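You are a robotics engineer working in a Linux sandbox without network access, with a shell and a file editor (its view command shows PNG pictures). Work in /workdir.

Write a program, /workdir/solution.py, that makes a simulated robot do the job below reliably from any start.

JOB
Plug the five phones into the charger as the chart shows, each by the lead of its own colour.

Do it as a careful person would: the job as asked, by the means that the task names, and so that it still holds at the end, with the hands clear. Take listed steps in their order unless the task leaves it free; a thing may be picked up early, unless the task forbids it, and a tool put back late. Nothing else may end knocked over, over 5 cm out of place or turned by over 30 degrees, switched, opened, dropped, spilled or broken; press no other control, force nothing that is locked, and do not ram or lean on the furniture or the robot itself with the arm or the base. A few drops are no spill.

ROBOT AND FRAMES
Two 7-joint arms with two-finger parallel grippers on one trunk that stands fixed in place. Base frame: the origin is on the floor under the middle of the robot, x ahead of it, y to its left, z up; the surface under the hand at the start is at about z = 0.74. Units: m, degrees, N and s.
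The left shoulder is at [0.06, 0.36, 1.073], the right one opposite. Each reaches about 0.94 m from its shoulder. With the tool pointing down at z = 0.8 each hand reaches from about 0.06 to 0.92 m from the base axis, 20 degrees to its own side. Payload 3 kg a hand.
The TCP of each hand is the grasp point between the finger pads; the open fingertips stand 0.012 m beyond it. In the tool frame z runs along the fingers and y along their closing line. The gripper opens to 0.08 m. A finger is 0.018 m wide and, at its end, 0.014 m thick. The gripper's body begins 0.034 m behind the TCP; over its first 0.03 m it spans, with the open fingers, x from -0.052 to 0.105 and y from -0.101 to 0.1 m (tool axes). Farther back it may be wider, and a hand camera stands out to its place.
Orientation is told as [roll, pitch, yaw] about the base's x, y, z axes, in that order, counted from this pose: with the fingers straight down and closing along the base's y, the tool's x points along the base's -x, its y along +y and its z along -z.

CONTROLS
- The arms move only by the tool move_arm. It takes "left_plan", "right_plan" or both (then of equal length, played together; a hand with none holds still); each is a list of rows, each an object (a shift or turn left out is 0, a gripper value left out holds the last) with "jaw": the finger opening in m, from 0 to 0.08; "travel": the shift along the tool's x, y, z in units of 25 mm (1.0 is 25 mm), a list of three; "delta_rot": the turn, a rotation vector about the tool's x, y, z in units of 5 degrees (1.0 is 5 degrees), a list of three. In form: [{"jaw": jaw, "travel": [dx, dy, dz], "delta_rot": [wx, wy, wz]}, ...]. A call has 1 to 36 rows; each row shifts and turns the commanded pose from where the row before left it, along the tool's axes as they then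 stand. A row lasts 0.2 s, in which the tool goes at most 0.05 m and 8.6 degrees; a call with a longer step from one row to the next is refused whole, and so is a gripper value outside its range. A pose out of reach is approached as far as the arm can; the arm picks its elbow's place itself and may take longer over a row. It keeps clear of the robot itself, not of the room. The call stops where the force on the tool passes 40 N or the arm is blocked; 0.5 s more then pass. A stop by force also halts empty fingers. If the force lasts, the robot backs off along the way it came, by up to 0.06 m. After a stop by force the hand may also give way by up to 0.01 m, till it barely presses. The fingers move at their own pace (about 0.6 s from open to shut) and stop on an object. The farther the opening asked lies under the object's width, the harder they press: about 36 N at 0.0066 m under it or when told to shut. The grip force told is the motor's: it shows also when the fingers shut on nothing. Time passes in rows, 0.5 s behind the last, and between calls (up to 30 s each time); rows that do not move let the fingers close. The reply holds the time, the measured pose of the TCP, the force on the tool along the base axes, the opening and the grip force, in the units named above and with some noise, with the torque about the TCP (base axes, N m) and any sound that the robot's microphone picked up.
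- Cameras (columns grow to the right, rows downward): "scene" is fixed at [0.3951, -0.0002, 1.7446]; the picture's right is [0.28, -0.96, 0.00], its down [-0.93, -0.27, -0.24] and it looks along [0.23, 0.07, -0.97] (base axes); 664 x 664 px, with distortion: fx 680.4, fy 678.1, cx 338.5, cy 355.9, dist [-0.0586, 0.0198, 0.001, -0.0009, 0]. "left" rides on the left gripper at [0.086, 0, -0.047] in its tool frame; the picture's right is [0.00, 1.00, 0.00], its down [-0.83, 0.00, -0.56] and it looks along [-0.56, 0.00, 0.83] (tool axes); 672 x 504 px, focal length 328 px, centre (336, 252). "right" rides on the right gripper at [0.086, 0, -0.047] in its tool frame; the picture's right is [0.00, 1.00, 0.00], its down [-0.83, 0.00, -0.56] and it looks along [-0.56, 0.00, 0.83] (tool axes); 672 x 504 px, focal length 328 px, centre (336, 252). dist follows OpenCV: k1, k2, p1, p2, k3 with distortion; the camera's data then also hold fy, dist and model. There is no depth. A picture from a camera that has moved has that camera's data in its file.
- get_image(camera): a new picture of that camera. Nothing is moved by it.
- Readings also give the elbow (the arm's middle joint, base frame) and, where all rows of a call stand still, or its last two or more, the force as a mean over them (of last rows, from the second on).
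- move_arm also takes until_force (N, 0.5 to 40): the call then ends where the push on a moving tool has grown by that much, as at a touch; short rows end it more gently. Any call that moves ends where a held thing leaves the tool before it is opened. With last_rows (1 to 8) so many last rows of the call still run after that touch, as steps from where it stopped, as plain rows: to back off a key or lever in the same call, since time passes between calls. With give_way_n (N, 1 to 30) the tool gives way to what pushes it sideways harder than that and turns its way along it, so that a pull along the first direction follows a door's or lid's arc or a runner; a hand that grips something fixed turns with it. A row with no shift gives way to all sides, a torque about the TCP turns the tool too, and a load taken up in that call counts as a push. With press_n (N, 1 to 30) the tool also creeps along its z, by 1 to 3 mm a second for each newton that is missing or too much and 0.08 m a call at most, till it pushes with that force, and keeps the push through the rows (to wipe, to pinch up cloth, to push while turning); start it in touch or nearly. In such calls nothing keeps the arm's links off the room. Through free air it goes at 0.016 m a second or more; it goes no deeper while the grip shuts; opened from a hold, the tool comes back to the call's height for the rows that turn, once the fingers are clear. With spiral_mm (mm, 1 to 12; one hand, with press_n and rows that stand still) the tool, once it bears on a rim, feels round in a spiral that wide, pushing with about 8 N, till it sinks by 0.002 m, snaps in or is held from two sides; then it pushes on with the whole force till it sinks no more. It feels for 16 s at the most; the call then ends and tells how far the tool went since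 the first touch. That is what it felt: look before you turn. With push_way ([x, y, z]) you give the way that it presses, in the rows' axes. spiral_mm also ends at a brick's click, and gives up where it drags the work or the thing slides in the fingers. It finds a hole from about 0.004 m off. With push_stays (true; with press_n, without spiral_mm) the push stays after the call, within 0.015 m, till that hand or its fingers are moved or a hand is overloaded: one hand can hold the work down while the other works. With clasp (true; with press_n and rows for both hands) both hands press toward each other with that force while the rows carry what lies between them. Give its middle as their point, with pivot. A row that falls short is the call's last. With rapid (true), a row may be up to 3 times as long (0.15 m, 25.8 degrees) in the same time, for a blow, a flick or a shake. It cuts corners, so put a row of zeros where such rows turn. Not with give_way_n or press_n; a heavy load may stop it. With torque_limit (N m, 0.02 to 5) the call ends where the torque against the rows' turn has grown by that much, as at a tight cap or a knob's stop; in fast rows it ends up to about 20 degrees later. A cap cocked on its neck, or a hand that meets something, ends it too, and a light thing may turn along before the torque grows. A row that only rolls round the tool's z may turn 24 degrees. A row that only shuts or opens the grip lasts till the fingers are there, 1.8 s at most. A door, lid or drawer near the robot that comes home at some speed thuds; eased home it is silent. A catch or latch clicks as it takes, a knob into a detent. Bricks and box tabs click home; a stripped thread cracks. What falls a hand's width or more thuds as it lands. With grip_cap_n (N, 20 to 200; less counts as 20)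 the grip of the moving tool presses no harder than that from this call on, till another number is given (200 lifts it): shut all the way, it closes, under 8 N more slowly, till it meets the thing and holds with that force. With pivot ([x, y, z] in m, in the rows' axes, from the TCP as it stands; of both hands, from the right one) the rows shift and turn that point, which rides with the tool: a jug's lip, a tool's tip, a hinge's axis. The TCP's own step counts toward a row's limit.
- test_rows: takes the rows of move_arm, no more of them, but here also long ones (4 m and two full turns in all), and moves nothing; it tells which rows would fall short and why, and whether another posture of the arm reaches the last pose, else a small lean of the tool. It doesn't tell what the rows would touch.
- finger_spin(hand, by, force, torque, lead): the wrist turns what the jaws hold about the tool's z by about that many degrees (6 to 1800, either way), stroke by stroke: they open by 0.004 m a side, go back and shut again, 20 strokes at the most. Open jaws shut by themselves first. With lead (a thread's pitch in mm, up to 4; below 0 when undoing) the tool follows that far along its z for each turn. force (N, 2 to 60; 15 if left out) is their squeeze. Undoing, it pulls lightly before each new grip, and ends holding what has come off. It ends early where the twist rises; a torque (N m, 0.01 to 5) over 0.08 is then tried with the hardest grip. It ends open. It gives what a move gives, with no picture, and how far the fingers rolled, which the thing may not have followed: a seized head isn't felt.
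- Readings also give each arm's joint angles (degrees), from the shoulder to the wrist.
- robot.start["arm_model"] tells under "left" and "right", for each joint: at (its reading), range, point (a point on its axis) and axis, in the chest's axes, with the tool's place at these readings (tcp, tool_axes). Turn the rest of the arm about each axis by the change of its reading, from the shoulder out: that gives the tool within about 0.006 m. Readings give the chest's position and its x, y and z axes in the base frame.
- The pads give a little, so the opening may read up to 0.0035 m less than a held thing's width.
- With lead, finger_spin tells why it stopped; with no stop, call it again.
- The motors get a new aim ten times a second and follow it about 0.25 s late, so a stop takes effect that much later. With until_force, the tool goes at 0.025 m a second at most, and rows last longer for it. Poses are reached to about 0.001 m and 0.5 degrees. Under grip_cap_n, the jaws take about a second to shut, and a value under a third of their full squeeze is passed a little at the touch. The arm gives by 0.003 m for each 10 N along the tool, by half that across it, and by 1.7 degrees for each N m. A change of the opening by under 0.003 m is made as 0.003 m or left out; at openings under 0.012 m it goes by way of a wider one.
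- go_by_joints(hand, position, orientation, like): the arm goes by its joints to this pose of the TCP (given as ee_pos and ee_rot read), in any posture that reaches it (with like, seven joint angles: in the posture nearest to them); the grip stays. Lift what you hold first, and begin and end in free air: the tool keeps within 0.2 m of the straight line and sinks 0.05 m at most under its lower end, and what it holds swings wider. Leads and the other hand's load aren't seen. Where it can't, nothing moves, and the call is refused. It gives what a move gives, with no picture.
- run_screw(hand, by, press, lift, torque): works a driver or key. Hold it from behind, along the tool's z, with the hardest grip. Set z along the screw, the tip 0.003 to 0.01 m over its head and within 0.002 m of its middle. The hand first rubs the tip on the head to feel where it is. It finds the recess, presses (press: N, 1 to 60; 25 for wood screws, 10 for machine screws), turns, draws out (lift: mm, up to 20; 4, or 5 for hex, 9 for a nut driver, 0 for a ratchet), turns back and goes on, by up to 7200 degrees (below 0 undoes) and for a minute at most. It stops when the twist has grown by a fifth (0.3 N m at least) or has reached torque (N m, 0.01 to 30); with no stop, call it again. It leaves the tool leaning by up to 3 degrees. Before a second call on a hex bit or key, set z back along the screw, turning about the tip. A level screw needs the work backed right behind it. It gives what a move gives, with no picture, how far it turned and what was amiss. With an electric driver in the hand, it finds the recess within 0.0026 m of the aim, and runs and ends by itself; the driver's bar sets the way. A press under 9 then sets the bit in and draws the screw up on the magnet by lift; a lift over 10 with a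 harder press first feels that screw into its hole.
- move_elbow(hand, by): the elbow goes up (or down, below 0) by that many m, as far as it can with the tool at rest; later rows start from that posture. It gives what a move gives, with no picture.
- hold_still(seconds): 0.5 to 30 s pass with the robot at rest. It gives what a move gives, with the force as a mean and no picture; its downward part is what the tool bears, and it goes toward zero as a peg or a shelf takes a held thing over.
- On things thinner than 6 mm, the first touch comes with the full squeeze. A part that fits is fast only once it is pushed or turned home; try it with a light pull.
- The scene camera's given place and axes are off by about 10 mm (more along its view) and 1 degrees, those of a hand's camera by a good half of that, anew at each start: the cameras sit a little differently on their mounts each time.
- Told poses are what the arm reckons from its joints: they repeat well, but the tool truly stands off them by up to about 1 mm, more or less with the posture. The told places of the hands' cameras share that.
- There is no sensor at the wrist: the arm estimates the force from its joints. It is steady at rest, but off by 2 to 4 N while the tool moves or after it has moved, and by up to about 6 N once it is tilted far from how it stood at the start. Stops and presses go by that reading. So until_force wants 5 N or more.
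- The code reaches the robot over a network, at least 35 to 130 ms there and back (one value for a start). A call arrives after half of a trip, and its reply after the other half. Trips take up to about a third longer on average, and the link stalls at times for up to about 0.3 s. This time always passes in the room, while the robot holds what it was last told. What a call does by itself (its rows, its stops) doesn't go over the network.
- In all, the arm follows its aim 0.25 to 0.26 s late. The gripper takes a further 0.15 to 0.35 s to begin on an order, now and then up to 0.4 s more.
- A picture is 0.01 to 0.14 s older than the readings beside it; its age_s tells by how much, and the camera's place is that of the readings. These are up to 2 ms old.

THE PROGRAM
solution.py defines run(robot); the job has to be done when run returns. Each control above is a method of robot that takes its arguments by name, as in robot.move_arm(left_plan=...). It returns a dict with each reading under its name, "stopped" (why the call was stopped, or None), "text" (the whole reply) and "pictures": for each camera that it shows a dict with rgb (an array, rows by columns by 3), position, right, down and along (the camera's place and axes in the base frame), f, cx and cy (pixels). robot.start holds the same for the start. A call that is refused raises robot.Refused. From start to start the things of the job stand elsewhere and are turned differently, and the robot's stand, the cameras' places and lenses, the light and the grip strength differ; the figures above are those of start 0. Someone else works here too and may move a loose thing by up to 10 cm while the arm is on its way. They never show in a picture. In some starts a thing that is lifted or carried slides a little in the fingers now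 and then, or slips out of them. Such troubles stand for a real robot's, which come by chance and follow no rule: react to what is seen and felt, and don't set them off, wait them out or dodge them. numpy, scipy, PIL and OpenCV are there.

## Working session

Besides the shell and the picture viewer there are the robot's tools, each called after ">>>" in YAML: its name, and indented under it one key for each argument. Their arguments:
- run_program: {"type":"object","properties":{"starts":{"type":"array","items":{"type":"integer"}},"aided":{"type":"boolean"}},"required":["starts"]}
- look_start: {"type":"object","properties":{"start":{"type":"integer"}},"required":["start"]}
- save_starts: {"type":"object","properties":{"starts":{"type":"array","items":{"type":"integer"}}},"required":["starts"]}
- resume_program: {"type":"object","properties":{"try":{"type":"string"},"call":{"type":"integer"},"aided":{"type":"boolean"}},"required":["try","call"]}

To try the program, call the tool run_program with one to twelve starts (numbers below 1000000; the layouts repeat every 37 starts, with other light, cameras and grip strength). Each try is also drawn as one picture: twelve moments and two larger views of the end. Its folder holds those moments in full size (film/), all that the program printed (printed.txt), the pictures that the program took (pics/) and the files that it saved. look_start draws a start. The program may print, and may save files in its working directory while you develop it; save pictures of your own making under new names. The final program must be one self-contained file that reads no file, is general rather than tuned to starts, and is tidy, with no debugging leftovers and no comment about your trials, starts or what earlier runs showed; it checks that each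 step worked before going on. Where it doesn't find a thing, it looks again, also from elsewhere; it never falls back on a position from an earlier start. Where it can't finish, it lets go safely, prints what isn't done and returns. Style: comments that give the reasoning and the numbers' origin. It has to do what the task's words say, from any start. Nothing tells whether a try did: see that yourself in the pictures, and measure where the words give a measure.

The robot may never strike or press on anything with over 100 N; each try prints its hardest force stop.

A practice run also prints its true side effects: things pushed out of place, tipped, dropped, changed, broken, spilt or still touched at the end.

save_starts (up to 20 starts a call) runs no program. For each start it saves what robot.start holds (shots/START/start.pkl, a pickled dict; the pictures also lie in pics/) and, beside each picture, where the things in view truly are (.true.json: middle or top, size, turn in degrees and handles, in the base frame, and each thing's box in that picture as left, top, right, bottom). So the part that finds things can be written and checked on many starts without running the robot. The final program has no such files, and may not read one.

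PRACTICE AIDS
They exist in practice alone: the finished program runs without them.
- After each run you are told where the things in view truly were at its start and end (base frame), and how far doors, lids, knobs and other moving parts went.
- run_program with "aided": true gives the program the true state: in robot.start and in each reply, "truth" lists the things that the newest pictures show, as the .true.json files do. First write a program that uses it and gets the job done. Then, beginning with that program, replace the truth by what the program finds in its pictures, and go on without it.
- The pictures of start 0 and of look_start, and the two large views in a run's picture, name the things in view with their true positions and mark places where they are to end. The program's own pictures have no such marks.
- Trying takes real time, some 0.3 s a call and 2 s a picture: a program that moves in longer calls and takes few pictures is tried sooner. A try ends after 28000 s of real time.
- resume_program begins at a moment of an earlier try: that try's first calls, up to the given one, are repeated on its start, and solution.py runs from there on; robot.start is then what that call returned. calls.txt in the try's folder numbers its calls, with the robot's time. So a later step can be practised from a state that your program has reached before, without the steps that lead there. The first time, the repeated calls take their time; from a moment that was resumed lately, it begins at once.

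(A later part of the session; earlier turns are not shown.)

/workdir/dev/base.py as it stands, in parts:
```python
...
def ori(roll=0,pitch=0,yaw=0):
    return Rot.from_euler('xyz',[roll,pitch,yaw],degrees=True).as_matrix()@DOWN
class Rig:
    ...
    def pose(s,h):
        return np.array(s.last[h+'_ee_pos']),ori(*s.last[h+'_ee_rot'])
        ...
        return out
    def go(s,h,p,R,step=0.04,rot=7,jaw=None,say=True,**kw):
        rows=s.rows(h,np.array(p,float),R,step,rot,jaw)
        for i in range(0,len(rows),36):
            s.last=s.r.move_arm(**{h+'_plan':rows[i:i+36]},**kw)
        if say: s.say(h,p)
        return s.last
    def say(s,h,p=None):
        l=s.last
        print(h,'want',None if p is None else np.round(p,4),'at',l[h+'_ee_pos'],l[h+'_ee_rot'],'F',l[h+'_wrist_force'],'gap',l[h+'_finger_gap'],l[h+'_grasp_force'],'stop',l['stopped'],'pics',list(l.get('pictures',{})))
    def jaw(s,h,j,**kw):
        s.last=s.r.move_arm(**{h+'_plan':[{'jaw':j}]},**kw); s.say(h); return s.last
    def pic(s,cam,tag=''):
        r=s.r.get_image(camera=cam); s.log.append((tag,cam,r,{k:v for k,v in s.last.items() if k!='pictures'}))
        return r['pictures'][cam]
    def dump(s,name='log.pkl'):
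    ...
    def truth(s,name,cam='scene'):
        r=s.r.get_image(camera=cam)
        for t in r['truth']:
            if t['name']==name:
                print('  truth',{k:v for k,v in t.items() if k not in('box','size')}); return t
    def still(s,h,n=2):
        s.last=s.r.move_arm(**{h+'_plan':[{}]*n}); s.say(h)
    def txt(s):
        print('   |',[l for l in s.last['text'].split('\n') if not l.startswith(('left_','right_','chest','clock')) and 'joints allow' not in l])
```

View /workdir/v/a.png

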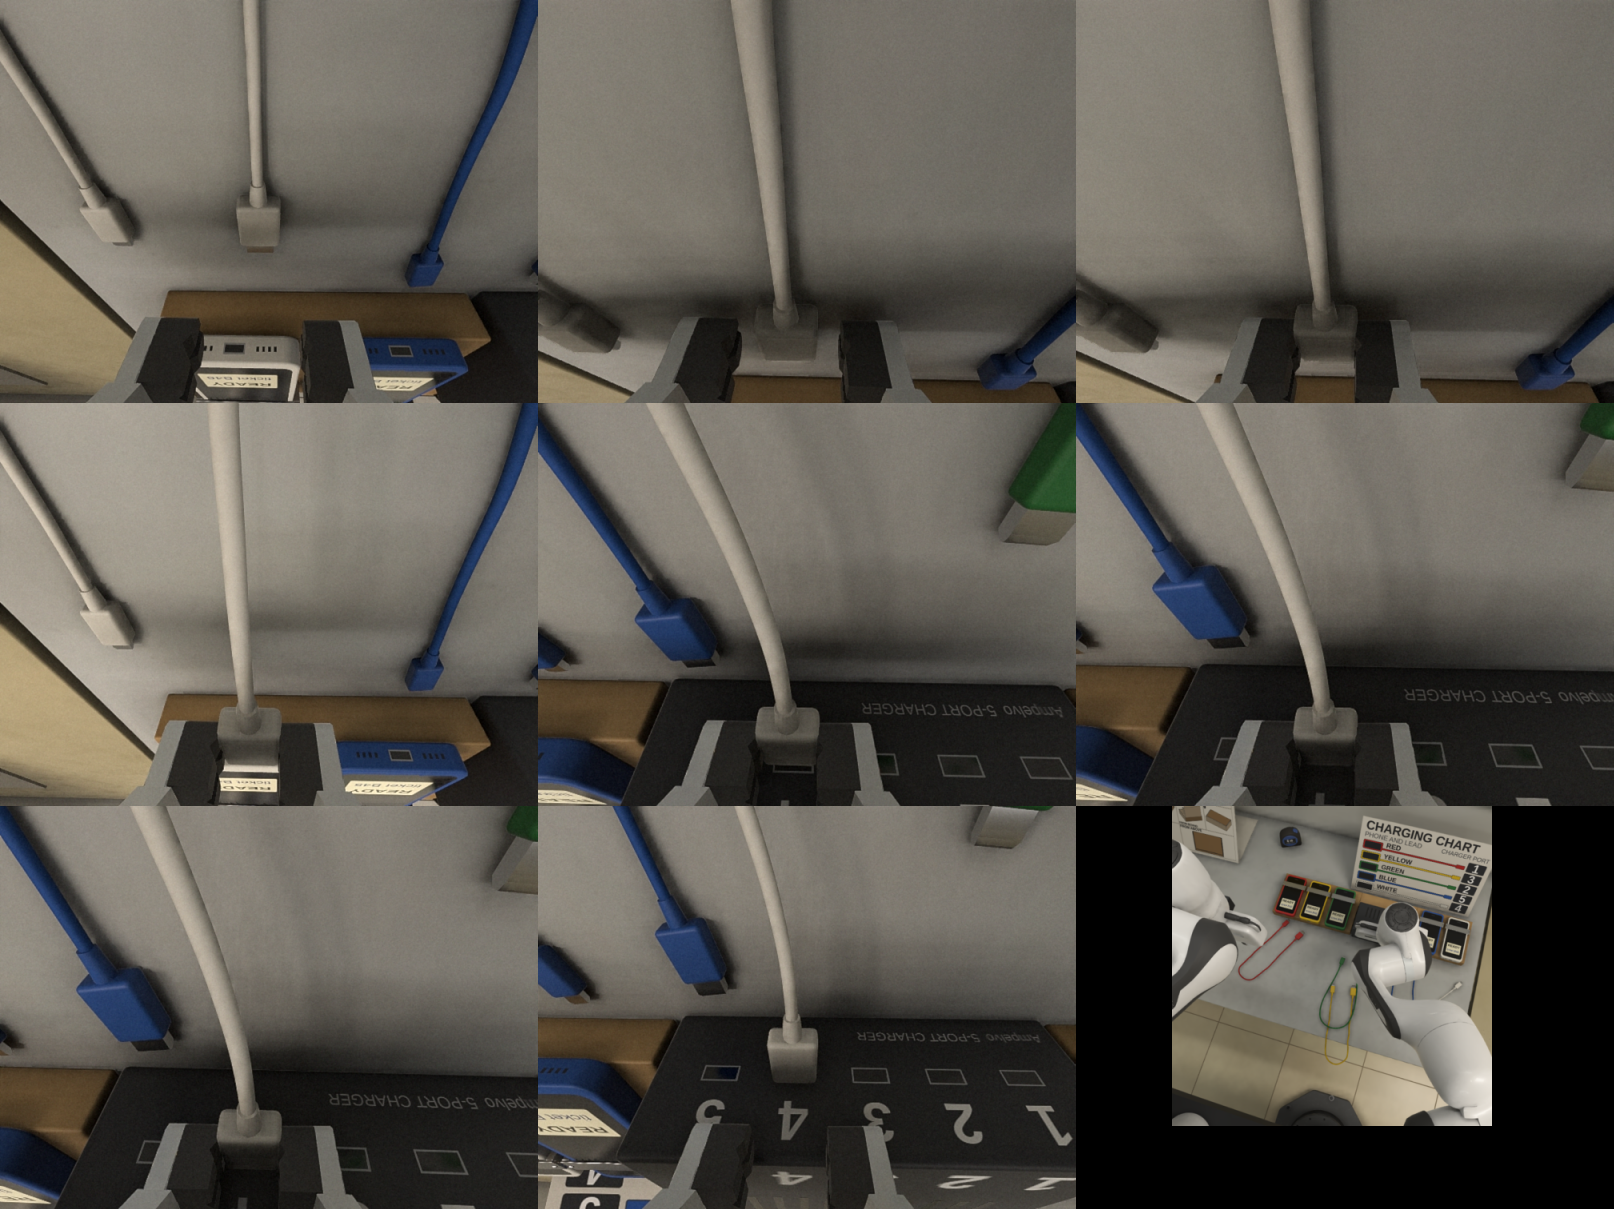

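View /workdir/runs/004_start0/film.png

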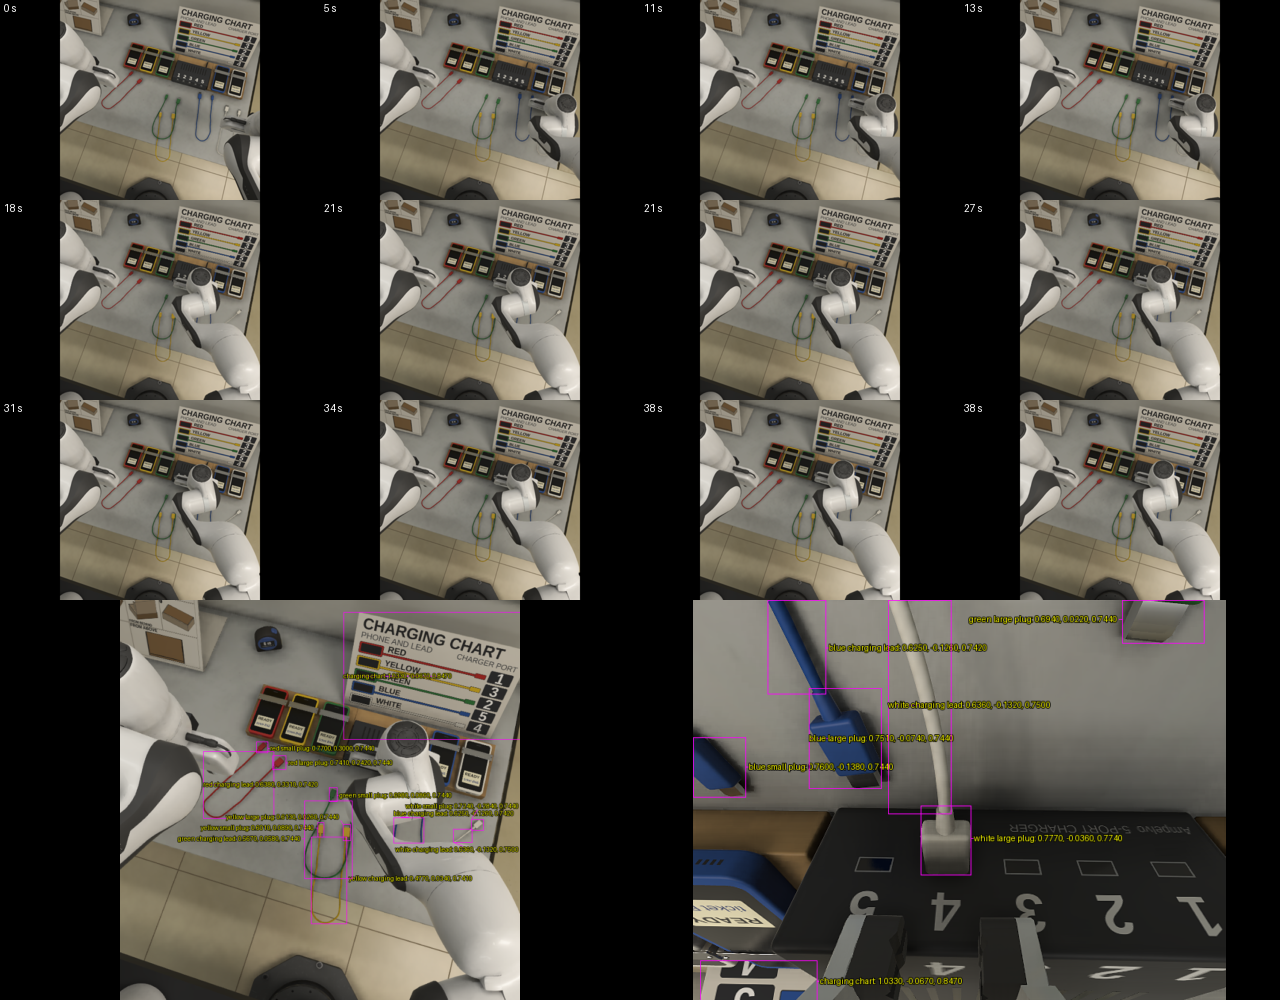

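```bash
cd /workdir; python3 - <<'EOF'
s=open('dev/base.py').read()
a=s.index("    def go("); b=s.index("    def say(")
s=s[:a]+'''    def go(s,h,p,R,step=0.04,rot=7,jaw=None,say=True,**kw):
        p=np.array(p,float)
        rows=s.rows(h,p,R,step,rot,jaw,start=s.cmd[h]); p0=s.cmd[h][0]
        for i in range(0,len(rows),36):
            s.last=s.r.move_arm(**{h+'_plan':rows[i:i+36]},**kw)
            if s.last['stopped']: break
        st=s.last['stopped']
        if not st: s.cmd[h]=(p,R)
        elif 'line' in st:
            d=(p-p0)/np.linalg.norm(p-p0); s.cmd[h]=(p0+d*((s.pose(h)[0]-p0)@d),R)
        else: s.cmd[h]=s.pose(h)
        if say: s.say(h,p)
        return s.last
'''+s[b:]
s=s.replace("""'stop',l['stopped'],'pics',list(l.get('pictures',{})))""","""(l['stopped'] or '')[30:70],[x for x in l['text'].split('\\n') if 'heard' in x])""")
open('dev/base.py','w').write(s)
EOF
cat > dev/e3.py <<'EOF'
P=-10
def pick(g,h,name,off):
    t=g.truth(name)
    c=np.array(t['centre']); yaw=t['yaw']+90; d=np.array([np.cos(np.radians(yaw)),np.sin(np.radians(yaw)),0])
    R=ori(0,P,yaw); p=c-off*d
    g.go(h,[p[0],p[1],0.82],R,jaw=0.03,say=0)
    g.go(h,[p[0],p[1],0.7552],R,step=0.015)
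    g.jaw(h,0.0)
    g.go(h,[p[0],p[1],0.82],R,step=0.02,say=0)
def run(robot):
    g=Rig(robot); h='right'; R=ori(0,P,0)
    pick(g,h,'white large plug',0.009)
    zz=0.7552+0.0292; x=0.768; y=-0.036
    g.go(h,[x-0.02,y,0.82],R,step=0.02,say=0)
    for dy,dz in [(0.003,0),(0.002,0),(0.001,0),(-0.002,0),(0,0.003),(0,0.002),(0,0.001),(0,-0.001),(0,-0.002),(0,-0.003)]:
        g.go(h,[x-0.013,y+dy,zz+dz],R,step=0.01,say=0)
        print(dy,dz); g.go(h,[x-0.005,y+dy,zz+dz],R,step=0.001)
        g.go(h,[x-0.013,y+dy,zz+dz],R,step=0.01,say=0)
    g.truth('white large plug')
    g.go(h,[x-0.013,y,zz],R,step=0.01,say=0)
    g.go(h,[x+0.002,y,zz],R,step=0.001)
    g.go(h,[x,y,zz],R,step=0.001)
    g.jaw(h,0.022)
    g.go(h,[x-0.003,y,0.83],R,step=0.01)
    pick(g,h,'blue large plug',0.009); y=-0.066
    g.go(h,[x-0.03,y,0.82],R,step=0.02,say=0)
    g.go(h,[x-0.03,y,zz],R,step=0.01)
    g.truth('blue large plug')
    for i in range(-24,3,2):
        g.go(h,[x+i*0.001,y,zz],R,step=0.001)
    g.pic(h); g.truth('blue large plug'); g.truth('white large plug')
    g.go(h,[x,y,zz],R,step=0.001)
    g.jaw(h,0.019); g.pic(h)
    g.go(h,[x,y,zz+0.004],R,step=0.001)
    g.go(h,[x,y,zz+0.008],R,step=0.001)
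    g.go(h,[x-0.003,y,0.83],R,step=0.01); g.pic(h)
    g.truth('blue large plug'); g.truth('white large plug')
EOF
cat dev/base.py dev/e3.py > solution.py
```

```text
(no output)
```

>>> run_program:
  starts: [0]
  aided: true

```text
start 0: the program ran to its end; ended at 97 s after 76 calls; force stops 1, the hardest at 42 N; side effects: none; picture: runs/005_start0/film.png
truly, at the start (base frame, m): red charging lead middle [0.638, 0.331, 0.742]; red small plug middle [0.77, 0.3, 0.744], turned -117.0 degrees; red large plug middle [0.741, 0.242, 0.744], turned -117.0 degrees; yellow charging lead middle [0.477, 0.034, 0.741]; yellow small plug middle [0.601, 0.089, 0.744], turned -80.0 degrees; yellow large plug middle [0.613, 0.026, 0.744], turned -80.0 degrees; green charging lead middle [0.567, 0.058, 0.744]; green small plug middle [0.698, 0.086, 0.744], turned -94.0 degrees; green large plug middle [0.694, 0.022, 0.744], turned -94.0 degrees; blue charging lead middle [0.625, -0.126, 0.742]; blue small plug middle [0.76, -0.138, 0.744], turned -81.0 degrees; blue large plug middle [0.751, -0.074, 0.744], turned -81.0 degrees; white charging lead middle [0.591, -0.25, 0.742]; white small plug middle [0.722, -0.284, 0.744], turned -91.0 degrees; white large plug middle [0.724, -0.22, 0.744], turned -91.0 degrees; phone body middle [0.577, -0.518, 0.748], turned -90.0 degrees
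truly, at the end (base frame, m): red charging lead middle [0.638, 0.331, 0.742]; red small plug middle [0.77, 0.3, 0.744], turned -117.0 degrees; red large plug middle [0.741, 0.242, 0.744], turned -117.0 degrees; yellow charging lead middle [0.477, 0.034, 0.741]; yellow small plug middle [0.601, 0.089, 0.744], turned -80.0 degrees; yellow large plug middle [0.613, 0.026, 0.744], turned -80.0 degrees; green charging lead middle [0.567, 0.058, 0.744]; green small plug middle [0.698, 0.086, 0.744], turned -94.0 degrees; green large plug middle [0.694, 0.022, 0.744], turned -94.0 degrees; blue charging lead middle [0.64, -0.119, 0.749]; blue small plug middle [0.761, -0.138, 0.744], turned -79.0 degrees; blue large plug middle [0.777, -0.065, 0.774], turned -90.0 degrees; white charging lead middle [0.631, -0.138, 0.743]; white small plug middle [0.724, -0.284, 0.744], turned -129.0 degrees; white large plug middle [0.764, -0.026, 0.744], turned -66.0 degrees; charging chart middle [1.033, -0.067, 0.847], turned -89.0 degrees
2, -0.4, -0.1] gap 0.0161 35.8  []
right want [ 0.75   -0.066   0.7844] at [0.7498, -0.0658, 0.7848] [0.1, -10.0, 0.0] F [1.4, -0.5, -0.4] gap 0.0161 36.5  []
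right want [ 0.752  -0.066   0.7844] at [0.7516, -0.0661, 0.785] [0.1, -10.0, 0.0] F [1.6, -0.9, -0.8] gap 0.0161 36.1  []
right want [ 0.754  -0.066   0.7844] at [0.7541, -0.0653, 0.7851] [0.1, -10.0, 0.0] F [2.2, -0.7, -0.8] gap 0.0161 36.0  []
right want [ 0.756  -0.066   0.7844] at [0.7565, -0.0659, 0.7854] [0.1, -10.0, 0.1] F [2.2, -0.3, -0.7] gap 0.0161 36.1  []
right want [ 0.758  -0.066   0.7844] at [0.7579, -0.0655, 0.7853] [0.1, -10.0, 0.0] F [1.4, -0.2, -0.4] gap 0.0161 36.2  []
right want [ 0.76   -0.066   0.7844] at [0.7595, -0.0661, 0.7848] [0.1, -9.9, 0.0] F [-1.1, -0.2, -2.4] gap 0.0161 36.0  []
right want [ 0.762  -0.066   0.7844] at [0.7612, -0.0657, 0.785] [0.1, -9.8, 0.1] F [-4.4, -0.6, -1.9] gap 0.0161 35.7  []
right want [ 0.764  -0.066   0.7844] at [0.7622, -0.0657, 0.7848] [0.1, -9.7, 0.0] F [-7.6, -1.7, -1.2] gap 0.0161 36.3  []
right want [ 0.766  -0.066   0.7844] at [0.7634, -0.0656, 0.785] [0.0, -9.6, 0.0] F [-11.5, -3.0, 0.1] gap 0.0161 35.5  []
right want [ 0.768  -0.066   0.7844] at [0.764, -0.0656, 0.7849] [0.0, -9.5, 0.0] F [-14.1, -2.6, 0.3] gap 0.0161 36.2  []
right want [ 0.77   -0.066   0.7844] at [0.768, -0.0653, 0.7848] [0.1, -9.6, -0.1] F [-9.9, -1.9, -0.4] gap 0.0161 35.7  ['heard: snap']
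  truth {'name': 'blue large plug', 'centre': [0.777, -0.066, 0.774], 'yaw': -90.0, 'tilt': 90, 'foot_top_z': [0.769, 0.779]}
  truth {'name': 'white large plug', 'centre': [0.764, -0.026, 0.744], 'yaw': -66.0, 'tilt': 90, 'foot_top_z': [0.74, 0.749]}
right want [ 0.768  -0.066   0.7844] at [0.768, -0.0654, 0.7848] [0.2, -9.8, 0.0] F [-3.1, 0.7, -2.9] gap 0.0161 36.9  []
right want None at [0.7681, -0.0654, 0.7849] [0.2, -9.8, -0.1] F [1.3, -0.2, -0.5] gap 0.0191 0.0  []
right want [ 0.768  -0.066   0.7884] at [0.7688, -0.0655, 0.7896] [0.2, -9.8, -0.1] F [2.2, -0.3, -0.5] gap 0.0191 0.1  []
right want [ 0.768  -0.066   0.7924] at [0.7689, -0.0655, 0.7935] [0.2, -9.8, -0.1] F [2.7, -0.1, -0.8] gap 0.0191 0.1  []
right want [ 0.765 -0.066  0.83 ] at [0.7661, -0.0663, 0.831] [0.2, -9.8, -0.1] F [2.0, -1.2, 0.5] gap 0.0191 0.1  []
  truth {'name': 'blue large plug', 'centre': [0.777, -0.065, 0.774], 'yaw': -90.0, 'tilt': 90, 'foot_top_z': [0.769, 0.779]}
  truth {'name': 'white large plug', 'centre': [0.764, -0.026, 0.744], 'yaw': -66.0, 'tilt': 90, 'foot_top_z': [0.74, 0.749]}
```

```bash
cd /workdir; cut -c1-200 $(ls -d runs/* | tail -1)/printed.txt | head -45
```

```text
  truth {'name': 'white large plug', 'centre': [0.724, -0.22, 0.744], 'yaw': -91.0, 'tilt': 90, 'foot_top_z': [0.74, 0.749]}
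right want [ 0.715  -0.2198  0.7552] at [0.7144, -0.2204, 0.7551] [0.0, -9.9, -1.0] F [-0.3, -0.3, -0.7] gap 0.0297 0.1  []
right want None at [0.7145, -0.2205, 0.7548] [0.0, -9.9, -1.0] F [-0.1, -0.3, -0.4] gap 0.0161 36.0  []
0.003 0
right want [ 0.763  -0.033   0.7844] at [0.7586, -0.0329, 0.7841] [-0.1, -9.8, -0.2] F [-13.5, -2.8, 4.1] gap 0.0161 36.2  []
0.002 0
right want [ 0.763  -0.034   0.7844] at [0.7609, -0.0349, 0.7841] [-0.1, -9.9, -0.4] F [-8.9, -2.9, 3.5] gap 0.0161 35.8  []
0.001 0
right want [ 0.763  -0.035   0.7844] at [0.7611, -0.0351, 0.7838] [-0.1, -10.0, -0.3] F [-9.7, -3.3, 4.4] gap 0.0161 36.2  []
-0.002 0
right want [ 0.763  -0.038   0.7844] at [0.7588, -0.0384, 0.7822] [-0.2, -9.7, -0.5] F [-17.4, -6.1, 5.0] gap 0.0161 36.1  []
0 0.003
right want [ 0.763  -0.036   0.7874] at [0.7612, -0.0353, 0.7848] [-0.1, -9.7, 0.2] F [-5.9, -1.9, 0.2] gap 0.0161 35.3  []
0 0.002
right want [ 0.763  -0.036   0.7864] at [0.7621, -0.0358, 0.7845] [0.0, -9.8, 0.2] F [-6.1, -0.7, 0.8] gap 0.0161 35.9  []
0 0.001
right want [ 0.763  -0.036   0.7854] at [0.7623, -0.0353, 0.7843] [0.0, -9.9, 0.2] F [-6.8, -1.5, 4.4] gap 0.0161 36.3  []
0 -0.001
right want [ 0.763  -0.036   0.7834] at [0.7587, -0.0354, 0.7803] [-0.2, -9.5, 0.1] F [-18.9, -4.6, 5.8] gap 0.0161 36.2  []
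0 -0.002
right want [ 0.763  -0.036   0.7824] at [0.7588, -0.0358, 0.7788] [-0.2, -9.5, 0.1] F [-19.1, -4.0, 5.6] gap 0.0161 36.2  []
0 -0.003
right want [ 0.763  -0.036   0.7814] at [0.7588, -0.0356, 0.7775] [-0.2, -9.5, 0.1] F [-18.4, -4.2, 5.9] gap 0.0161 36.0  []
  truth {'name': 'white large plug', 'centre': [0.766, -0.036, 0.767], 'yaw': -90.0, 'tilt': 90, 'foot_top_z': [0.763, 0.772]}
right want [ 0.77   -0.036   0.7844] at [0.7596, -0.0346, 0.7783] [-0.4, -8.9, 0.3] F [-2.5, -1.6, 0.0] gap 0.0161 36.0 : the force on the tool passed its limit []
right want [ 0.768  -0.036   0.7844] at [0.7597, -0.0346, 0.7784] [-0.3, -8.5, 0.3] F [-21.5, -2.2, -1.6] gap 0.0161 36.0  []
right want None at [0.7596, -0.0347, 0.7781] [-0.3, -8.5, 0.3] F [1.0, -0.9, 0.4] gap 0.0221 0.0  []
right want [ 0.765 -0.036  0.83 ] at [0.7656, -0.0363, 0.83] [0.1, -9.9, -0.3] F [1.6, -0.9, 0.2] gap 0.0221 0.1  []
  truth {'name': 'blue large plug', 'centre': [0.751, -0.074, 0.744], 'yaw': -81.0, 'tilt': 90, 'foot_top_z': [0.74, 0.749]}
right want [ 0.7421 -0.0754  0.7552] at [0.7422, -0.075, 0.7554] [0.0, -10.1, 8.8] F [0.9, -0.7, 0.4] gap 0.0299 0.0  []
right want None at [0.7421, -0.0751, 0.7552] [0.0, -10.1, 8.8] F [0.9, -0.6, -0.1] gap 0.0161 35.6  []
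right want [ 0.738  -0.066   0.7844] at [0.7377, -0.0662, 0.7848] [0.1, -10.0, 0.0] F [0.1, 0.0, 1.3] gap 0.0161 35.8  []
  truth {'name': 'blue large plug', 'centre': [0.746, -0.066, 0.774], 'yaw': -89.0, 'tilt': 90, 'foot_top_z': [0.769, 0.778]}
right want [ 0.744  -0.066   0.7844] at [0.7431, -0.0655, 0.785] [0.1, -10.0, 0.0] F [0.5, -0.1, 0.3] gap 0.0161 36.2  []
right want [ 0.746  -0.066   0.7844] at [0.7455, -0.0658, 0.7848] [0.1, -10.0, 0.0] F [1.1, -0.2, 0.2] gap 0.0161 36.3  []
right want [ 0.748  -0.066   0.7844] at [0.7469, -0.0655, 0.7848] [0.1, -10.0, 0.0] F [1.2, -0.4, -0.1] gap 0.0161 35.8  []
right want [ 0.75   -0.066   0.7844] at [0.7498, -0.0658, 0.7848] [0.1, -10.0, 0.0] F [1.4, -0.5, -0.4] gap 0.0161 36.5  []
right want [ 0.752  -0.066   0.7844] at [0.7516, -0.0661, 0.785] [0.1, -10.0, 0.0] F [1.6, -0.9, -0.8] gap 0.0161 36.1  []
right want [ 0.754  -0.066   0.7844] at [0.7541, -0.0653, 0.7851] [0.1, -10.0, 0.0] F [2.2, -0.7, -0.8] gap 0.0161 36.0  []
right want [ 0.756  -0.066   0.7844] at [0.7565, -0.0659, 0.7854] [0.1, -10.0, 0.1] F [2.2, -0.3, -0.7] gap 0.0161 36.1  []
right want [ 0.758  -0.066   0.7844] at [0.7579, -0.0655, 0.7853] [0.1, -10.0, 0.0] F [1.4, -0.2, -0.4] gap 0.0161 36.2  []
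right want [ 0.76   -0.066   0.7844] at [0.7595, -0.0661, 0.7848] [0.1, -9.9, 0.0] F [-1.1, -0.2, -2.4] gap 0.0161 36.0  []
right want [ 0.762  -0.066   0.7844] at [0.7612, -0.0657, 0.785] [0.1, -9.8, 0.1] F [-4.4, -0.6, -1.9] gap 0.0161 35.7  []
right want [ 0.764  -0.066   0.7844] at [0.7622, -0.0657, 0.7848] [0.1, -9.7, 0.0] F [-7.6, -1.7, -1.2] gap 0.0161 36.3  []
right want [ 0.766  -0.066   0.7844] at [0.7634, -0.0656, 0.785] [0.0, -9.6, 0.0] F [-11.5, -3.0, 0.1] gap 0.0161 35.5  []
```

```bash
cd /workdir; python3 - <<'EOF'
s=open('dev/base.py').read()
s=s.replace("start=s.cmd[h]); p0=s.cmd[h][0]","start=None); p0=s.cmd[h][0]")
s=s.replace("    def say(",'''    def rel(s,h,d,step=0.001,**kw):
        p,R=s.pose(h); return s.go(h,p+d,R,step=step,**kw)
    def say(''')
open('dev/base.py','w').write(s)
s=open('dev/e3.py').read()
s=s[:s.index('def run')]+'''
def run(robot):
    robot.start=robot.move_arm(right_plan=[{}])
    g=Rig(robot); h='right'; R=ori(0,P,0)
    zz=0.7847; x=0.768
    g.go(h,[x-0.02,-0.04,0.84],R,step=0.02,say=0)
    pick(g,h,'blue large plug',0.009); y=-0.0657
    g.go(h,[x-0.03,y,0.82],R,step=0.02,say=0)
    g.go(h,[x-0.03,y,zz],R,step=0.01)
    g.go(h,[x-0.03,y,zz],R,step=0.01)
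    for i in range(18):
        g.rel(h,[0.002,0,0])
        if 'snap' in g.last['text']: break
    g.pic(h); g.truth('blue large plug'); g.truth('white large plug')
    g.rel(h,[-0.002,0,0])
    g.jaw(h,0.019); g.pic(h)
    for i in range(4): g.rel(h,[0,0,0.003])
    g.go(h,[x-0.003,y,0.83],R,step=0.01); g.pic(h)
    g.truth('blue large plug'); g.truth('white large plug')
    pick(g,h,'blue small plug',0.008); y=-0.151; zz=0.7852
    g.go(h,[x-0.02,y,0.82],R,step=0.02,say=0)
    g.go(h,[x-0.014,y,zz],R,step=0.01)
    g.go(h,[x-0.014,y,zz],R,step=0.01); g.pic(h)
    for i in range(12):
        g.rel(h,[0.002,0,0])
        if 'snap' in g.last['text'] or g.last['stopped']: break
    g.truth('blue small plug'); g.pic(h)
    for i in range(4): g.rel(h,[-0.002,0,0])
    g.truth('blue small plug')
'''
open('dev/e3.py','w').write(s)
EOF
cat dev/base.py dev/e3.py > solution.py
```

```text
(no output)
```

>>> resume_program:
  try: "runs/004_start0"
  call: 41
  aided: true

```text
start 0: the program ran to its end; ended at 107 s after 66 calls; force stops 2, the hardest at 41 N; side effects: ch blue a is still touched; picture: runs/006_start0/film.png
truly, at the start (base frame, m): red charging lead middle [0.638, 0.331, 0.742]; red small plug middle [0.77, 0.3, 0.744], turned -117.0 degrees; red large plug middle [0.741, 0.242, 0.744], turned -117.0 degrees; yellow charging lead middle [0.477, 0.034, 0.741]; yellow small plug middle [0.601, 0.089, 0.744], turned -80.0 degrees; yellow large plug middle [0.613, 0.026, 0.744], turned -80.0 degrees; green charging lead middle [0.567, 0.058, 0.744]; green small plug middle [0.698, 0.086, 0.744], turned -94.0 degrees; green large plug middle [0.694, 0.022, 0.744], turned -94.0 degrees; blue charging lead middle [0.625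, -0.126, 0.742]; blue small plug middle [0.76, -0.138, 0.744], turned -81.0 degrees; blue large plug middle [0.751, -0.074, 0.744], turned -81.0 degrees; white charging lead middle [0.591, -0.25, 0.742]; white small plug middle [0.722, -0.284, 0.744], turned -91.0 degrees; white large plug middle [0.724, -0.22, 0.744], turned -91.0 degrees; phone body middle [0.577, -0.518, 0.748], turned -90.0 degrees
truly, at the end (base frame, m): red charging lead middle [0.638, 0.331, 0.742]; red small plug middle [0.77, 0.3, 0.744], turned -117.0 degrees; red large plug middle [0.741, 0.242, 0.744], turned -117.0 degrees; yellow charging lead middle [0.477, 0.034, 0.741]; yellow small plug middle [0.601, 0.089, 0.744], turned -80.0 degrees; yellow large plug middle [0.613, 0.026, 0.744], turned -80.0 degrees; green charging lead middle [0.567, 0.058, 0.744]; green small plug middle [0.698, 0.086, 0.744], turned -94.0 degrees; green large plug middle [0.694, 0.022, 0.744], turned -94.0 degrees; blue charging lead middle [0.637, -0.119, 0.748]; blue small plug middle [0.77, -0.151, 0.774], turned -90.0 degrees; blue large plug middle [0.764, -0.067, 0.744], turned -81.0 degrees; white charging lead middle [0.638, -0.127, 0.751]; white large plug middle [0.776, -0.036, 0.774], turned -91.0 degrees; charging chart middle [1.033, -0.067, 0.847], turned -89.0 degrees; grey parts mat middle [0.669, -0.518, 0.745], turned -90.0 degrees
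_top_z': [0.74, 0.749]}
  truth {'name': 'white large plug', 'centre': [0.776, -0.035, 0.774], 'yaw': -91.0, 'tilt': 88, 'foot_top_z': [0.769, 0.78]}
  truth {'name': 'blue small plug', 'centre': [0.76, -0.138, 0.744], 'yaw': -81.0, 'tilt': 90, 'foot_top_z': [0.74, 0.748]}
right want [ 0.7521 -0.1393  0.7552] at [0.7522, -0.1388, 0.7559] [-0.2, -10.3, 9.1] F [0.0, -1.1, -0.1] gap 0.0299 0.1  []
right want None at [0.7521, -0.1389, 0.7557] [-0.2, -9.8, 9.1] F [0.1, -0.8, -0.3] gap 0.0117 36.1  []
right want [ 0.754  -0.151   0.7852] at [0.7537, -0.1511, 0.7849] [-0.2, -10.2, 0.1] F [-0.5, -0.5, -1.8] gap 0.0117 35.6  []
right want [ 0.754  -0.151   0.7852] at [0.7536, -0.1513, 0.7848] [0.1, -9.6, 0.1] F [-0.8, 0.0, -2.1] gap 0.0117 35.5  []
right want [ 0.7556 -0.1513  0.7848] at [0.7562, -0.1507, 0.7845] [0.1, -9.6, 0.0] F [-0.4, 0.1, -1.9] gap 0.0117 36.0  []
right want [ 0.7582 -0.1507  0.7845] at [0.7591, -0.151, 0.7855] [0.1, -9.6, 0.0] F [-0.1, -0.1, -2.3] gap 0.0117 36.0  []
right want [ 0.7611 -0.151   0.7855] at [0.7606, -0.151, 0.7852] [0.1, -9.6, 0.0] F [-0.8, -0.4, -1.4] gap 0.0117 36.1  []
right want [ 0.7626 -0.151   0.7852] at [0.7615, -0.1509, 0.7856] [0.1, -9.5, 0.1] F [-2.7, 0.4, -0.6] gap 0.0117 35.8  []
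right want [ 0.7635 -0.1509  0.7856] at [0.7625, -0.151, 0.7857] [0.1, -9.4, 0.1] F [-6.2, -0.6, 0.2] gap 0.0117 36.4  []
right want [ 0.7645 -0.151   0.7857] at [0.7643, -0.1504, 0.7859] [0.1, -9.2, 0.1] F [-10.1, -0.6, 0.4] gap 0.0117 35.8  []
right want [ 0.7663 -0.1504  0.7859] at [0.7649, -0.1505, 0.7856] [0.1, -9.2, 0.1] F [-12.7, -1.0, 1.6] gap 0.0117 35.7  []
right want [ 0.7669 -0.1505  0.7856] at [0.7679, -0.1505, 0.7853] [0.1, -9.3, 0.1] F [-9.6, -0.2, 1.0] gap 0.0117 35.7  ['heard: snap']
  truth {'name': 'blue small plug', 'centre': [0.776, -0.151, 0.774], 'yaw': -90.0, 'tilt': 90, 'foot_top_z': [0.77, 0.778]}
right want [ 0.7659 -0.1505  0.7853] at [0.7678, -0.1505, 0.7853] [0.1, -9.5, 0.1] F [-2.7, 0.0, -0.8] gap 0.0117 35.5  []
right want [ 0.7658 -0.1505  0.7853] at [0.7678, -0.1505, 0.7852] [0.2, -9.7, 0.1] F [3.6, 1.1, -2.8] gap 0.0117 36.0  []
right want [ 0.7658 -0.1505  0.7852] at [0.7672, -0.1507, 0.7854] [0.2, -9.8, 0.1] F [6.9, 1.7, -4.0] gap 0.0117 36.5  []
right want [ 0.7652 -0.1507  0.7854] at [0.7619, -0.1511, 0.7856] [0.1, -9.6, 0.0] F [-1.1, -0.7, -0.2] gap 0.0117 35.9  ['heard: pop']
  truth {'name': 'blue small plug', 'centre': [0.77, -0.151, 0.774], 'yaw': -90.0, 'tilt': 90, 'foot_top_z': [0.77, 0.778]}
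```

```bash
cd /workdir; cut -c1-200 $(ls -d runs/* | tail -1)/printed.txt | sed 's/right want.*\] at//' | head -40
```

```text
  truth {'name': 'blue large plug', 'centre': [0.751, -0.074, 0.744], 'yaw': -81.0, 'tilt': 90, 'foot_top_z': [0.74, 0.749]}
 [0.7425, -0.0758, 0.7548] [0.0, -10.1, 9.0] F [0.4, -0.1, 1.2] gap 0.0299 0.1  []
right want None at [0.7423, -0.0758, 0.7548] [0.0, -10.1, 9.0] F [0.7, -0.4, 0.9] gap 0.0161 36.0  []
 [0.7381, -0.0658, 0.785] [0.2, -10.2, -0.3] F [-0.3, -0.6, 0.5] gap 0.0161 36.4  []
 [0.7382, -0.0658, 0.7851] [-0.3, -10.3, -0.2] F [-0.4, -0.5, 0.2] gap 0.0161 35.5  []
 [0.7407, -0.0659, 0.785] [-0.2, -10.3, -0.2] F [-0.6, -0.9, 0.3] gap 0.0161 35.7  []
 [0.742, -0.0654, 0.7852] [-0.2, -10.3, -0.2] F [-0.7, -0.7, 0.5] gap 0.0161 36.2  []
 [0.7443, -0.0658, 0.7852] [-0.2, -10.3, -0.2] F [-0.4, -0.5, 0.3] gap 0.0161 36.2  []
 [0.7464, -0.0652, 0.7853] [-0.2, -10.3, -0.2] F [0.2, -0.8, 0.3] gap 0.0161 36.4  []
 [0.7485, -0.0657, 0.7849] [-0.3, -10.3, -0.2] F [-0.3, -0.6, 1.3] gap 0.0161 36.0  []
 [0.7494, -0.0659, 0.7853] [-0.3, -10.0, 0.2] F [-6.6, -1.6, 1.8] gap 0.0161 36.0  []
 [0.7528, -0.0662, 0.7856] [-0.3, -10.2, 0.0] F [-1.0, -2.0, 0.6] gap 0.0161 35.8  []
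 [0.7542, -0.0664, 0.7856] [-0.3, -10.1, 0.0] F [-2.3, -2.6, 1.3] gap 0.0161 36.7  []
 [0.757, -0.0662, 0.7859] [-0.4, -10.1, 0.0] F [-1.3, -1.8, 1.5] gap 0.0161 35.8  []
 [0.7585, -0.0661, 0.7858] [-0.4, -10.1, 0.0] F [-1.6, -1.4, 1.3] gap 0.0161 36.1  []
 [0.759, -0.0661, 0.7857] [-0.4, -9.9, 0.0] F [-9.4, -3.5, 3.9] gap 0.0161 35.8  []
 [0.759, -0.066, 0.7857] [-0.4, -9.8, 0.0] F [-16.5, -4.7, 6.1] gap 0.0161 36.2  []
 [0.759, -0.0659, 0.7857] [-0.5, -9.6, 0.0] F [-23.6, -7.0, 8.2] gap 0.0161 36.1  []
 [0.7589, -0.0661, 0.7858] [-0.6, -9.4, 0.0] F [-30.3, -8.1, 9.4] gap 0.0161 36.2  []
 [0.7598, -0.0663, 0.7848] [-0.7, -9.2, 0.0] F [-2.7, -2.1, 2.2] gap 0.0161 36.0  the force on the tool passed its limit  []
 [0.7603, -0.066, 0.7838] [-0.7, -9.0, 0.0] F [-4.0, -1.9, 0.6] gap 0.0161 36.0  []
 [0.7612, -0.0658, 0.7838] [-0.7, -8.9, 0.1] F [-9.4, -2.1, 1.6] gap 0.0161 35.7  []
 [0.7618, -0.0657, 0.7841] [-0.8, -8.7, 0.1] F [-12.9, -3.0, 2.4] gap 0.0161 36.0  []
  truth {'name': 'blue large plug', 'centre': [0.77, -0.066, 0.773], 'yaw': -90.0, 'tilt': 92, 'foot_top_z': [0.768, 0.779]}
  truth {'name': 'white large plug', 'centre': [0.776, -0.035, 0.774], 'yaw': -92.0, 'tilt': 92, 'foot_top_z': [0.769, 0.779]}
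 [0.7618, -0.0657, 0.7841] [-0.7, -8.9, 0.1] F [-6.3, -0.7, 0.7] gap 0.0161 35.9  []
right want None at [0.7618, -0.0671, 0.7843] [-0.7, -8.8, 0.1] F [-0.8, -2.6, 0.8] gap 0.0186 0.0  []
 [0.7639, -0.067, 0.7857] [-0.8, -9.1, 0.1] F [-1.1, -1.5, -1.4] gap 0.0186 0.0  []
 [0.7638, -0.0672, 0.789] [-0.8, -9.1, 0.1] F [1.3, -1.7, -1.3] gap 0.0186 0.1  []
 [0.7637, -0.0666, 0.7922] [-0.8, -9.1, 0.2] F [-0.5, -2.9, -2.2] gap 0.0186 0.0  []
 [0.7636, -0.0654, 0.7965] [-0.6, -9.2, 0.1] F [0.6, 0.3, 0.3] gap 0.0191 0.0  []
 [0.7652, -0.0662, 0.8295] [0.1, -9.7, 0.0] F [0.9, 0.1, -1.7] gap 0.0191 0.1  []
  truth {'name': 'blue large plug', 'centre': [0.764, -0.067, 0.744], 'yaw': -81.0, 'tilt': 90, 'foot_top_z': [0.74, 0.749]}
  truth {'name': 'white large plug', 'centre': [0.776, -0.035, 0.774], 'yaw': -91.0, 'tilt': 88, 'foot_top_z': [0.769, 0.78]}
  truth {'name': 'blue small plug', 'centre': [0.76, -0.138, 0.744], 'yaw': -81.0, 'tilt': 90, 'foot_top_z': [0.74, 0.748]}
 [0.7522, -0.1388, 0.7559] [-0.2, -10.3, 9.1] F [0.0, -1.1, -0.1] gap 0.0299 0.1  []
right want None at [0.7521, -0.1389, 0.7557] [-0.2, -9.8, 9.1] F [0.1, -0.8, -0.3] gap 0.0117 36.1  []
 [0.7537, -0.1511, 0.7849] [-0.2, -10.2, 0.1] F [-0.5, -0.5, -1.8] gap 0.0117 35.6  []
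 [0.7536, -0.1513, 0.7848] [0.1, -9.6, 0.1] F [-0.8, 0.0, -2.1] gap 0.0117 35.5  []
 [0.7562, -0.1507, 0.7845] [0.1, -9.6, 0.0] F [-0.4, 0.1, -1.9] gap 0.0117 36.0  []
```

```bash
cd /workdir; python3 - <<'EOF'
s=open('dev/e3.py').read()
s=s[:s.index('def run')]+'''
def spiral(g,h,n=18,w=4):
    R=g.pose(h)[1]; t=g.last['clock']
    g.last=g.r.move_arm(**{h+'_plan':[{}]*3},press_n=n,spiral_mm=w,push_way=(R.T@[1,0,0]).tolist()); g.say(h); g.txt(); print('   took',g.last['clock']-t)
def run(robot):
    robot.start=robot.move_arm(right_plan=[{}])
    g=Rig(robot); h='right'; R=ori(0,P,0)
    zz=0.7845; x=0.768
    g.go(h,[x-0.02,-0.04,0.84],R,step=0.02,say=0)
    pick(g,h,'blue small plug',0.008); y=-0.1507; zz=0.7852
    g.go(h,[x-0.02,y,0.82],R,step=0.02,say=0)
    for dy,dz in [(0,0),(0,0.003),(0.002,-0.002)]:
        print('---',dy,dz)
        g.go(h,[x-0.010,y+dy,zz+dz],R,step=0.01,say=0)
        g.go(h,[x-0.010,y+dy,zz+dz],R,step=0.01)
        spiral(g,h); g.truth('blue small plug')
        if dy==0: g.rel(h,[-0.02,0,0],step=0.002)
    g.jaw(h,0.02); g.rel(h,[0,0,0.04],step=0.01)
    pick(g,h,'blue large plug',0.011); y=-0.0662; zz=0.7845; x-=0.002
    g.go(h,[x-0.03,y,0.82],R,step=0.02,say=0)
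    g.go(h,[x-0.03,y,zz],R,step=0.01,say=0)
    for dy,dz in [(0,0),(0,0.003),(-0.002,-0.002)]:
        print('---',dy,dz)
        g.go(h,[x-0.022,y+dy,zz+dz],R,step=0.01,say=0)
        g.go(h,[x-0.022,y+dy,zz+dz],R,step=0.01,say=0)
        g.go(h,[x-0.012,y+dy,zz+dz],R,step=0.002)
        spiral(g,h); g.truth('blue large plug'); g.truth('white large plug')
        if dy==0: g.rel(h,[-0.025,0,0],step=0.002)
    g.rel(h,[0,-0.001,0],jaw=0.019); g.still(h)
    g.rel(h,[0,0,0.015],step=0.002); g.rel(h,[0,0,0.03],step=0.01)
    g.truth('blue large plug'); g.truth('white large plug')
'''
open('dev/e3.py','w').write(s)
EOF
cat dev/base.py dev/e3.py > solution.py
```

```text
(no output)
```

>>> resume_program:
  try: "runs/004_start0"
  call: 41
  aided: true

```text
start 0: the program ran to its end; ended at 133 s after 57 calls; force stops 0; side effects: none; picture: runs/007_start0/film.png
truly, at the start (base frame, m): red charging lead middle [0.638, 0.331, 0.742]; red small plug middle [0.77, 0.3, 0.744], turned -117.0 degrees; red large plug middle [0.741, 0.242, 0.744], turned -117.0 degrees; yellow charging lead middle [0.477, 0.034, 0.741]; yellow small plug middle [0.601, 0.089, 0.744], turned -80.0 degrees; yellow large plug middle [0.613, 0.026, 0.744], turned -80.0 degrees; green charging lead middle [0.567, 0.058, 0.744]; green small plug middle [0.698, 0.086, 0.744], turned -94.0 degrees; green large plug middle [0.694, 0.022, 0.744], turned -94.0 degrees; blue charging lead middle [0.625, -0.126, 0.742]; blue small plug middle [0.76, -0.138, 0.744], turned -81.0 degrees; blue large plug middle [0.751, -0.074, 0.744], turned -81.0 degrees; white charging lead middle [0.591, -0.25, 0.742]; white small plug middle [0.722, -0.284, 0.744], turned -91.0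 degrees; white large plug middle [0.724, -0.22, 0.744], turned -91.0 degrees; phone body middle [0.577, -0.518, 0.748], turned -90.0 degrees
truly, at the end (base frame, m): red charging lead middle [0.638, 0.331, 0.742]; red small plug middle [0.77, 0.3, 0.744], turned -117.0 degrees; red large plug middle [0.741, 0.242, 0.744], turned -117.0 degrees; yellow charging lead middle [0.477, 0.034, 0.741]; yellow small plug middle [0.601, 0.089, 0.744], turned -80.0 degrees; yellow large plug middle [0.613, 0.026, 0.744], turned -80.0 degrees; green charging lead middle [0.567, 0.058, 0.744]; green small plug middle [0.698, 0.086, 0.744], turned -94.0 degrees; green large plug middle [0.694, 0.022, 0.744], turned -94.0 degrees; blue charging lead middle [0.647, -0.118, 0.756]; blue small plug middle [0.776, -0.151, 0.774], turned -90.0 degrees; blue large plug middle [0.776, -0.066, 0.774], turned -88.0 degrees; white charging lead middle [0.638, -0.126, 0.751]; white small plug middle [0.724, -0.284, 0.744], turned -134.0 degrees; white large plug middle [0.776, -0.035, 0.774], turned -92.0 degrees; charging chart middle [1.033, -0.067, 0.847], turned -89.0 degrees
[ 0.754  -0.0662  0.7875] at [0.7536, -0.0661, 0.7874] [0.0, -10.2, 0.3] F [-1.4, -1.0, -0.7] gap 0.0161 35.7  []
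right want None at [0.766, -0.0662, 0.7853] [-0.6, -7.2, 1.3] F [0.8, 0.6, -0.4] gap 0.0161 35.5  it sank and bears again, or is held fro ['heard: snap']
   | ['the right tool went since the first touch: [0.0093, -0.0001, -0.0023]', 'heard: snap', 'stops so far: 1, the hardest at 40 N', 'stopped in row 3 (right hand): it sank and bears again, or is held from two sides; the commanded pose is now the measured one']
   took 9.099999999999994
  truth {'name': 'blue large plug', 'centre': [0.776, -0.066, 0.774], 'yaw': -89.0, 'tilt': 88, 'foot_top_z': [0.769, 0.78]}
  truth {'name': 'white large plug', 'centre': [0.776, -0.036, 0.774], 'yaw': -92.0, 'tilt': 90, 'foot_top_z': [0.769, 0.779]}
right want [ 0.741  -0.0662  0.7853] at [0.7419, -0.0666, 0.7846] [-0.6, -7.2, 1.3] F [0.5, 1.0, 0.4] gap 0.0161 36.0  ['heard: pop']
--- -0.002 -0.002
right want [ 0.754  -0.0682  0.7825] at [0.7537, -0.0675, 0.7825] [0.3, -10.0, -0.3] F [-0.7, 1.7, -0.1] gap 0.0161 36.1  []
right want None at [0.7659, -0.0664, 0.7845] [-0.1, -7.9, 1.2] F [-0.9, 1.0, 0.2] gap 0.0161 35.9  it sank and bears again, or is held fro ['heard: snap']
   | ['the right tool went since the first touch: [0.0085, 0.0002, 0.0019]', 'heard: snap', 'stops so far: 1, the hardest at 40 N', 'stopped in row 3 (right hand): it sank and bears again, or is held from two sides; the commanded pose is now the measured one']
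   took 4.900000000000006
  truth {'name': 'blue large plug', 'centre': [0.776, -0.066, 0.774], 'yaw': -89.0, 'tilt': 90, 'foot_top_z': [0.769, 0.779]}
  truth {'name': 'white large plug', 'centre': [0.776, -0.035, 0.774], 'yaw': -92.0, 'tilt': 90, 'foot_top_z': [0.769, 0.779]}
right want [ 0.7659 -0.0674  0.7845] at [0.7659, -0.0676, 0.7843] [-0.2, -7.9, 1.2] F [-1.9, -0.6, 0.5] gap 0.0191 0.1  []
right want None at [0.7659, -0.0676, 0.7843] [-0.2, -7.9, 1.2] F [-1.9, -0.4, 0.6] gap 0.0191 0.0  []
right want [ 0.7659 -0.0676  0.7993] at [0.7667, -0.0675, 0.7994] [-0.1, -7.9, 1.2] F [0.1, -0.5, 0.1] gap 0.0191 0.0  []
right want [ 0.7667 -0.0675  0.8294] at [0.766, -0.0676, 0.8293] [-0.1, -7.9, 1.3] F [1.1, -0.5, 0.3] gap 0.0191 0.0  []
  truth {'name': 'blue large plug', 'centre': [0.776, -0.066, 0.774], 'yaw': -88.0, 'tilt': 88, 'foot_top_z': [0.769, 0.78]}
  truth {'name': 'white large plug', 'centre': [0.776, -0.035, 0.774], 'yaw': -92.0, 'tilt': 88, 'foot_top_z': [0.769, 0.78]}
```

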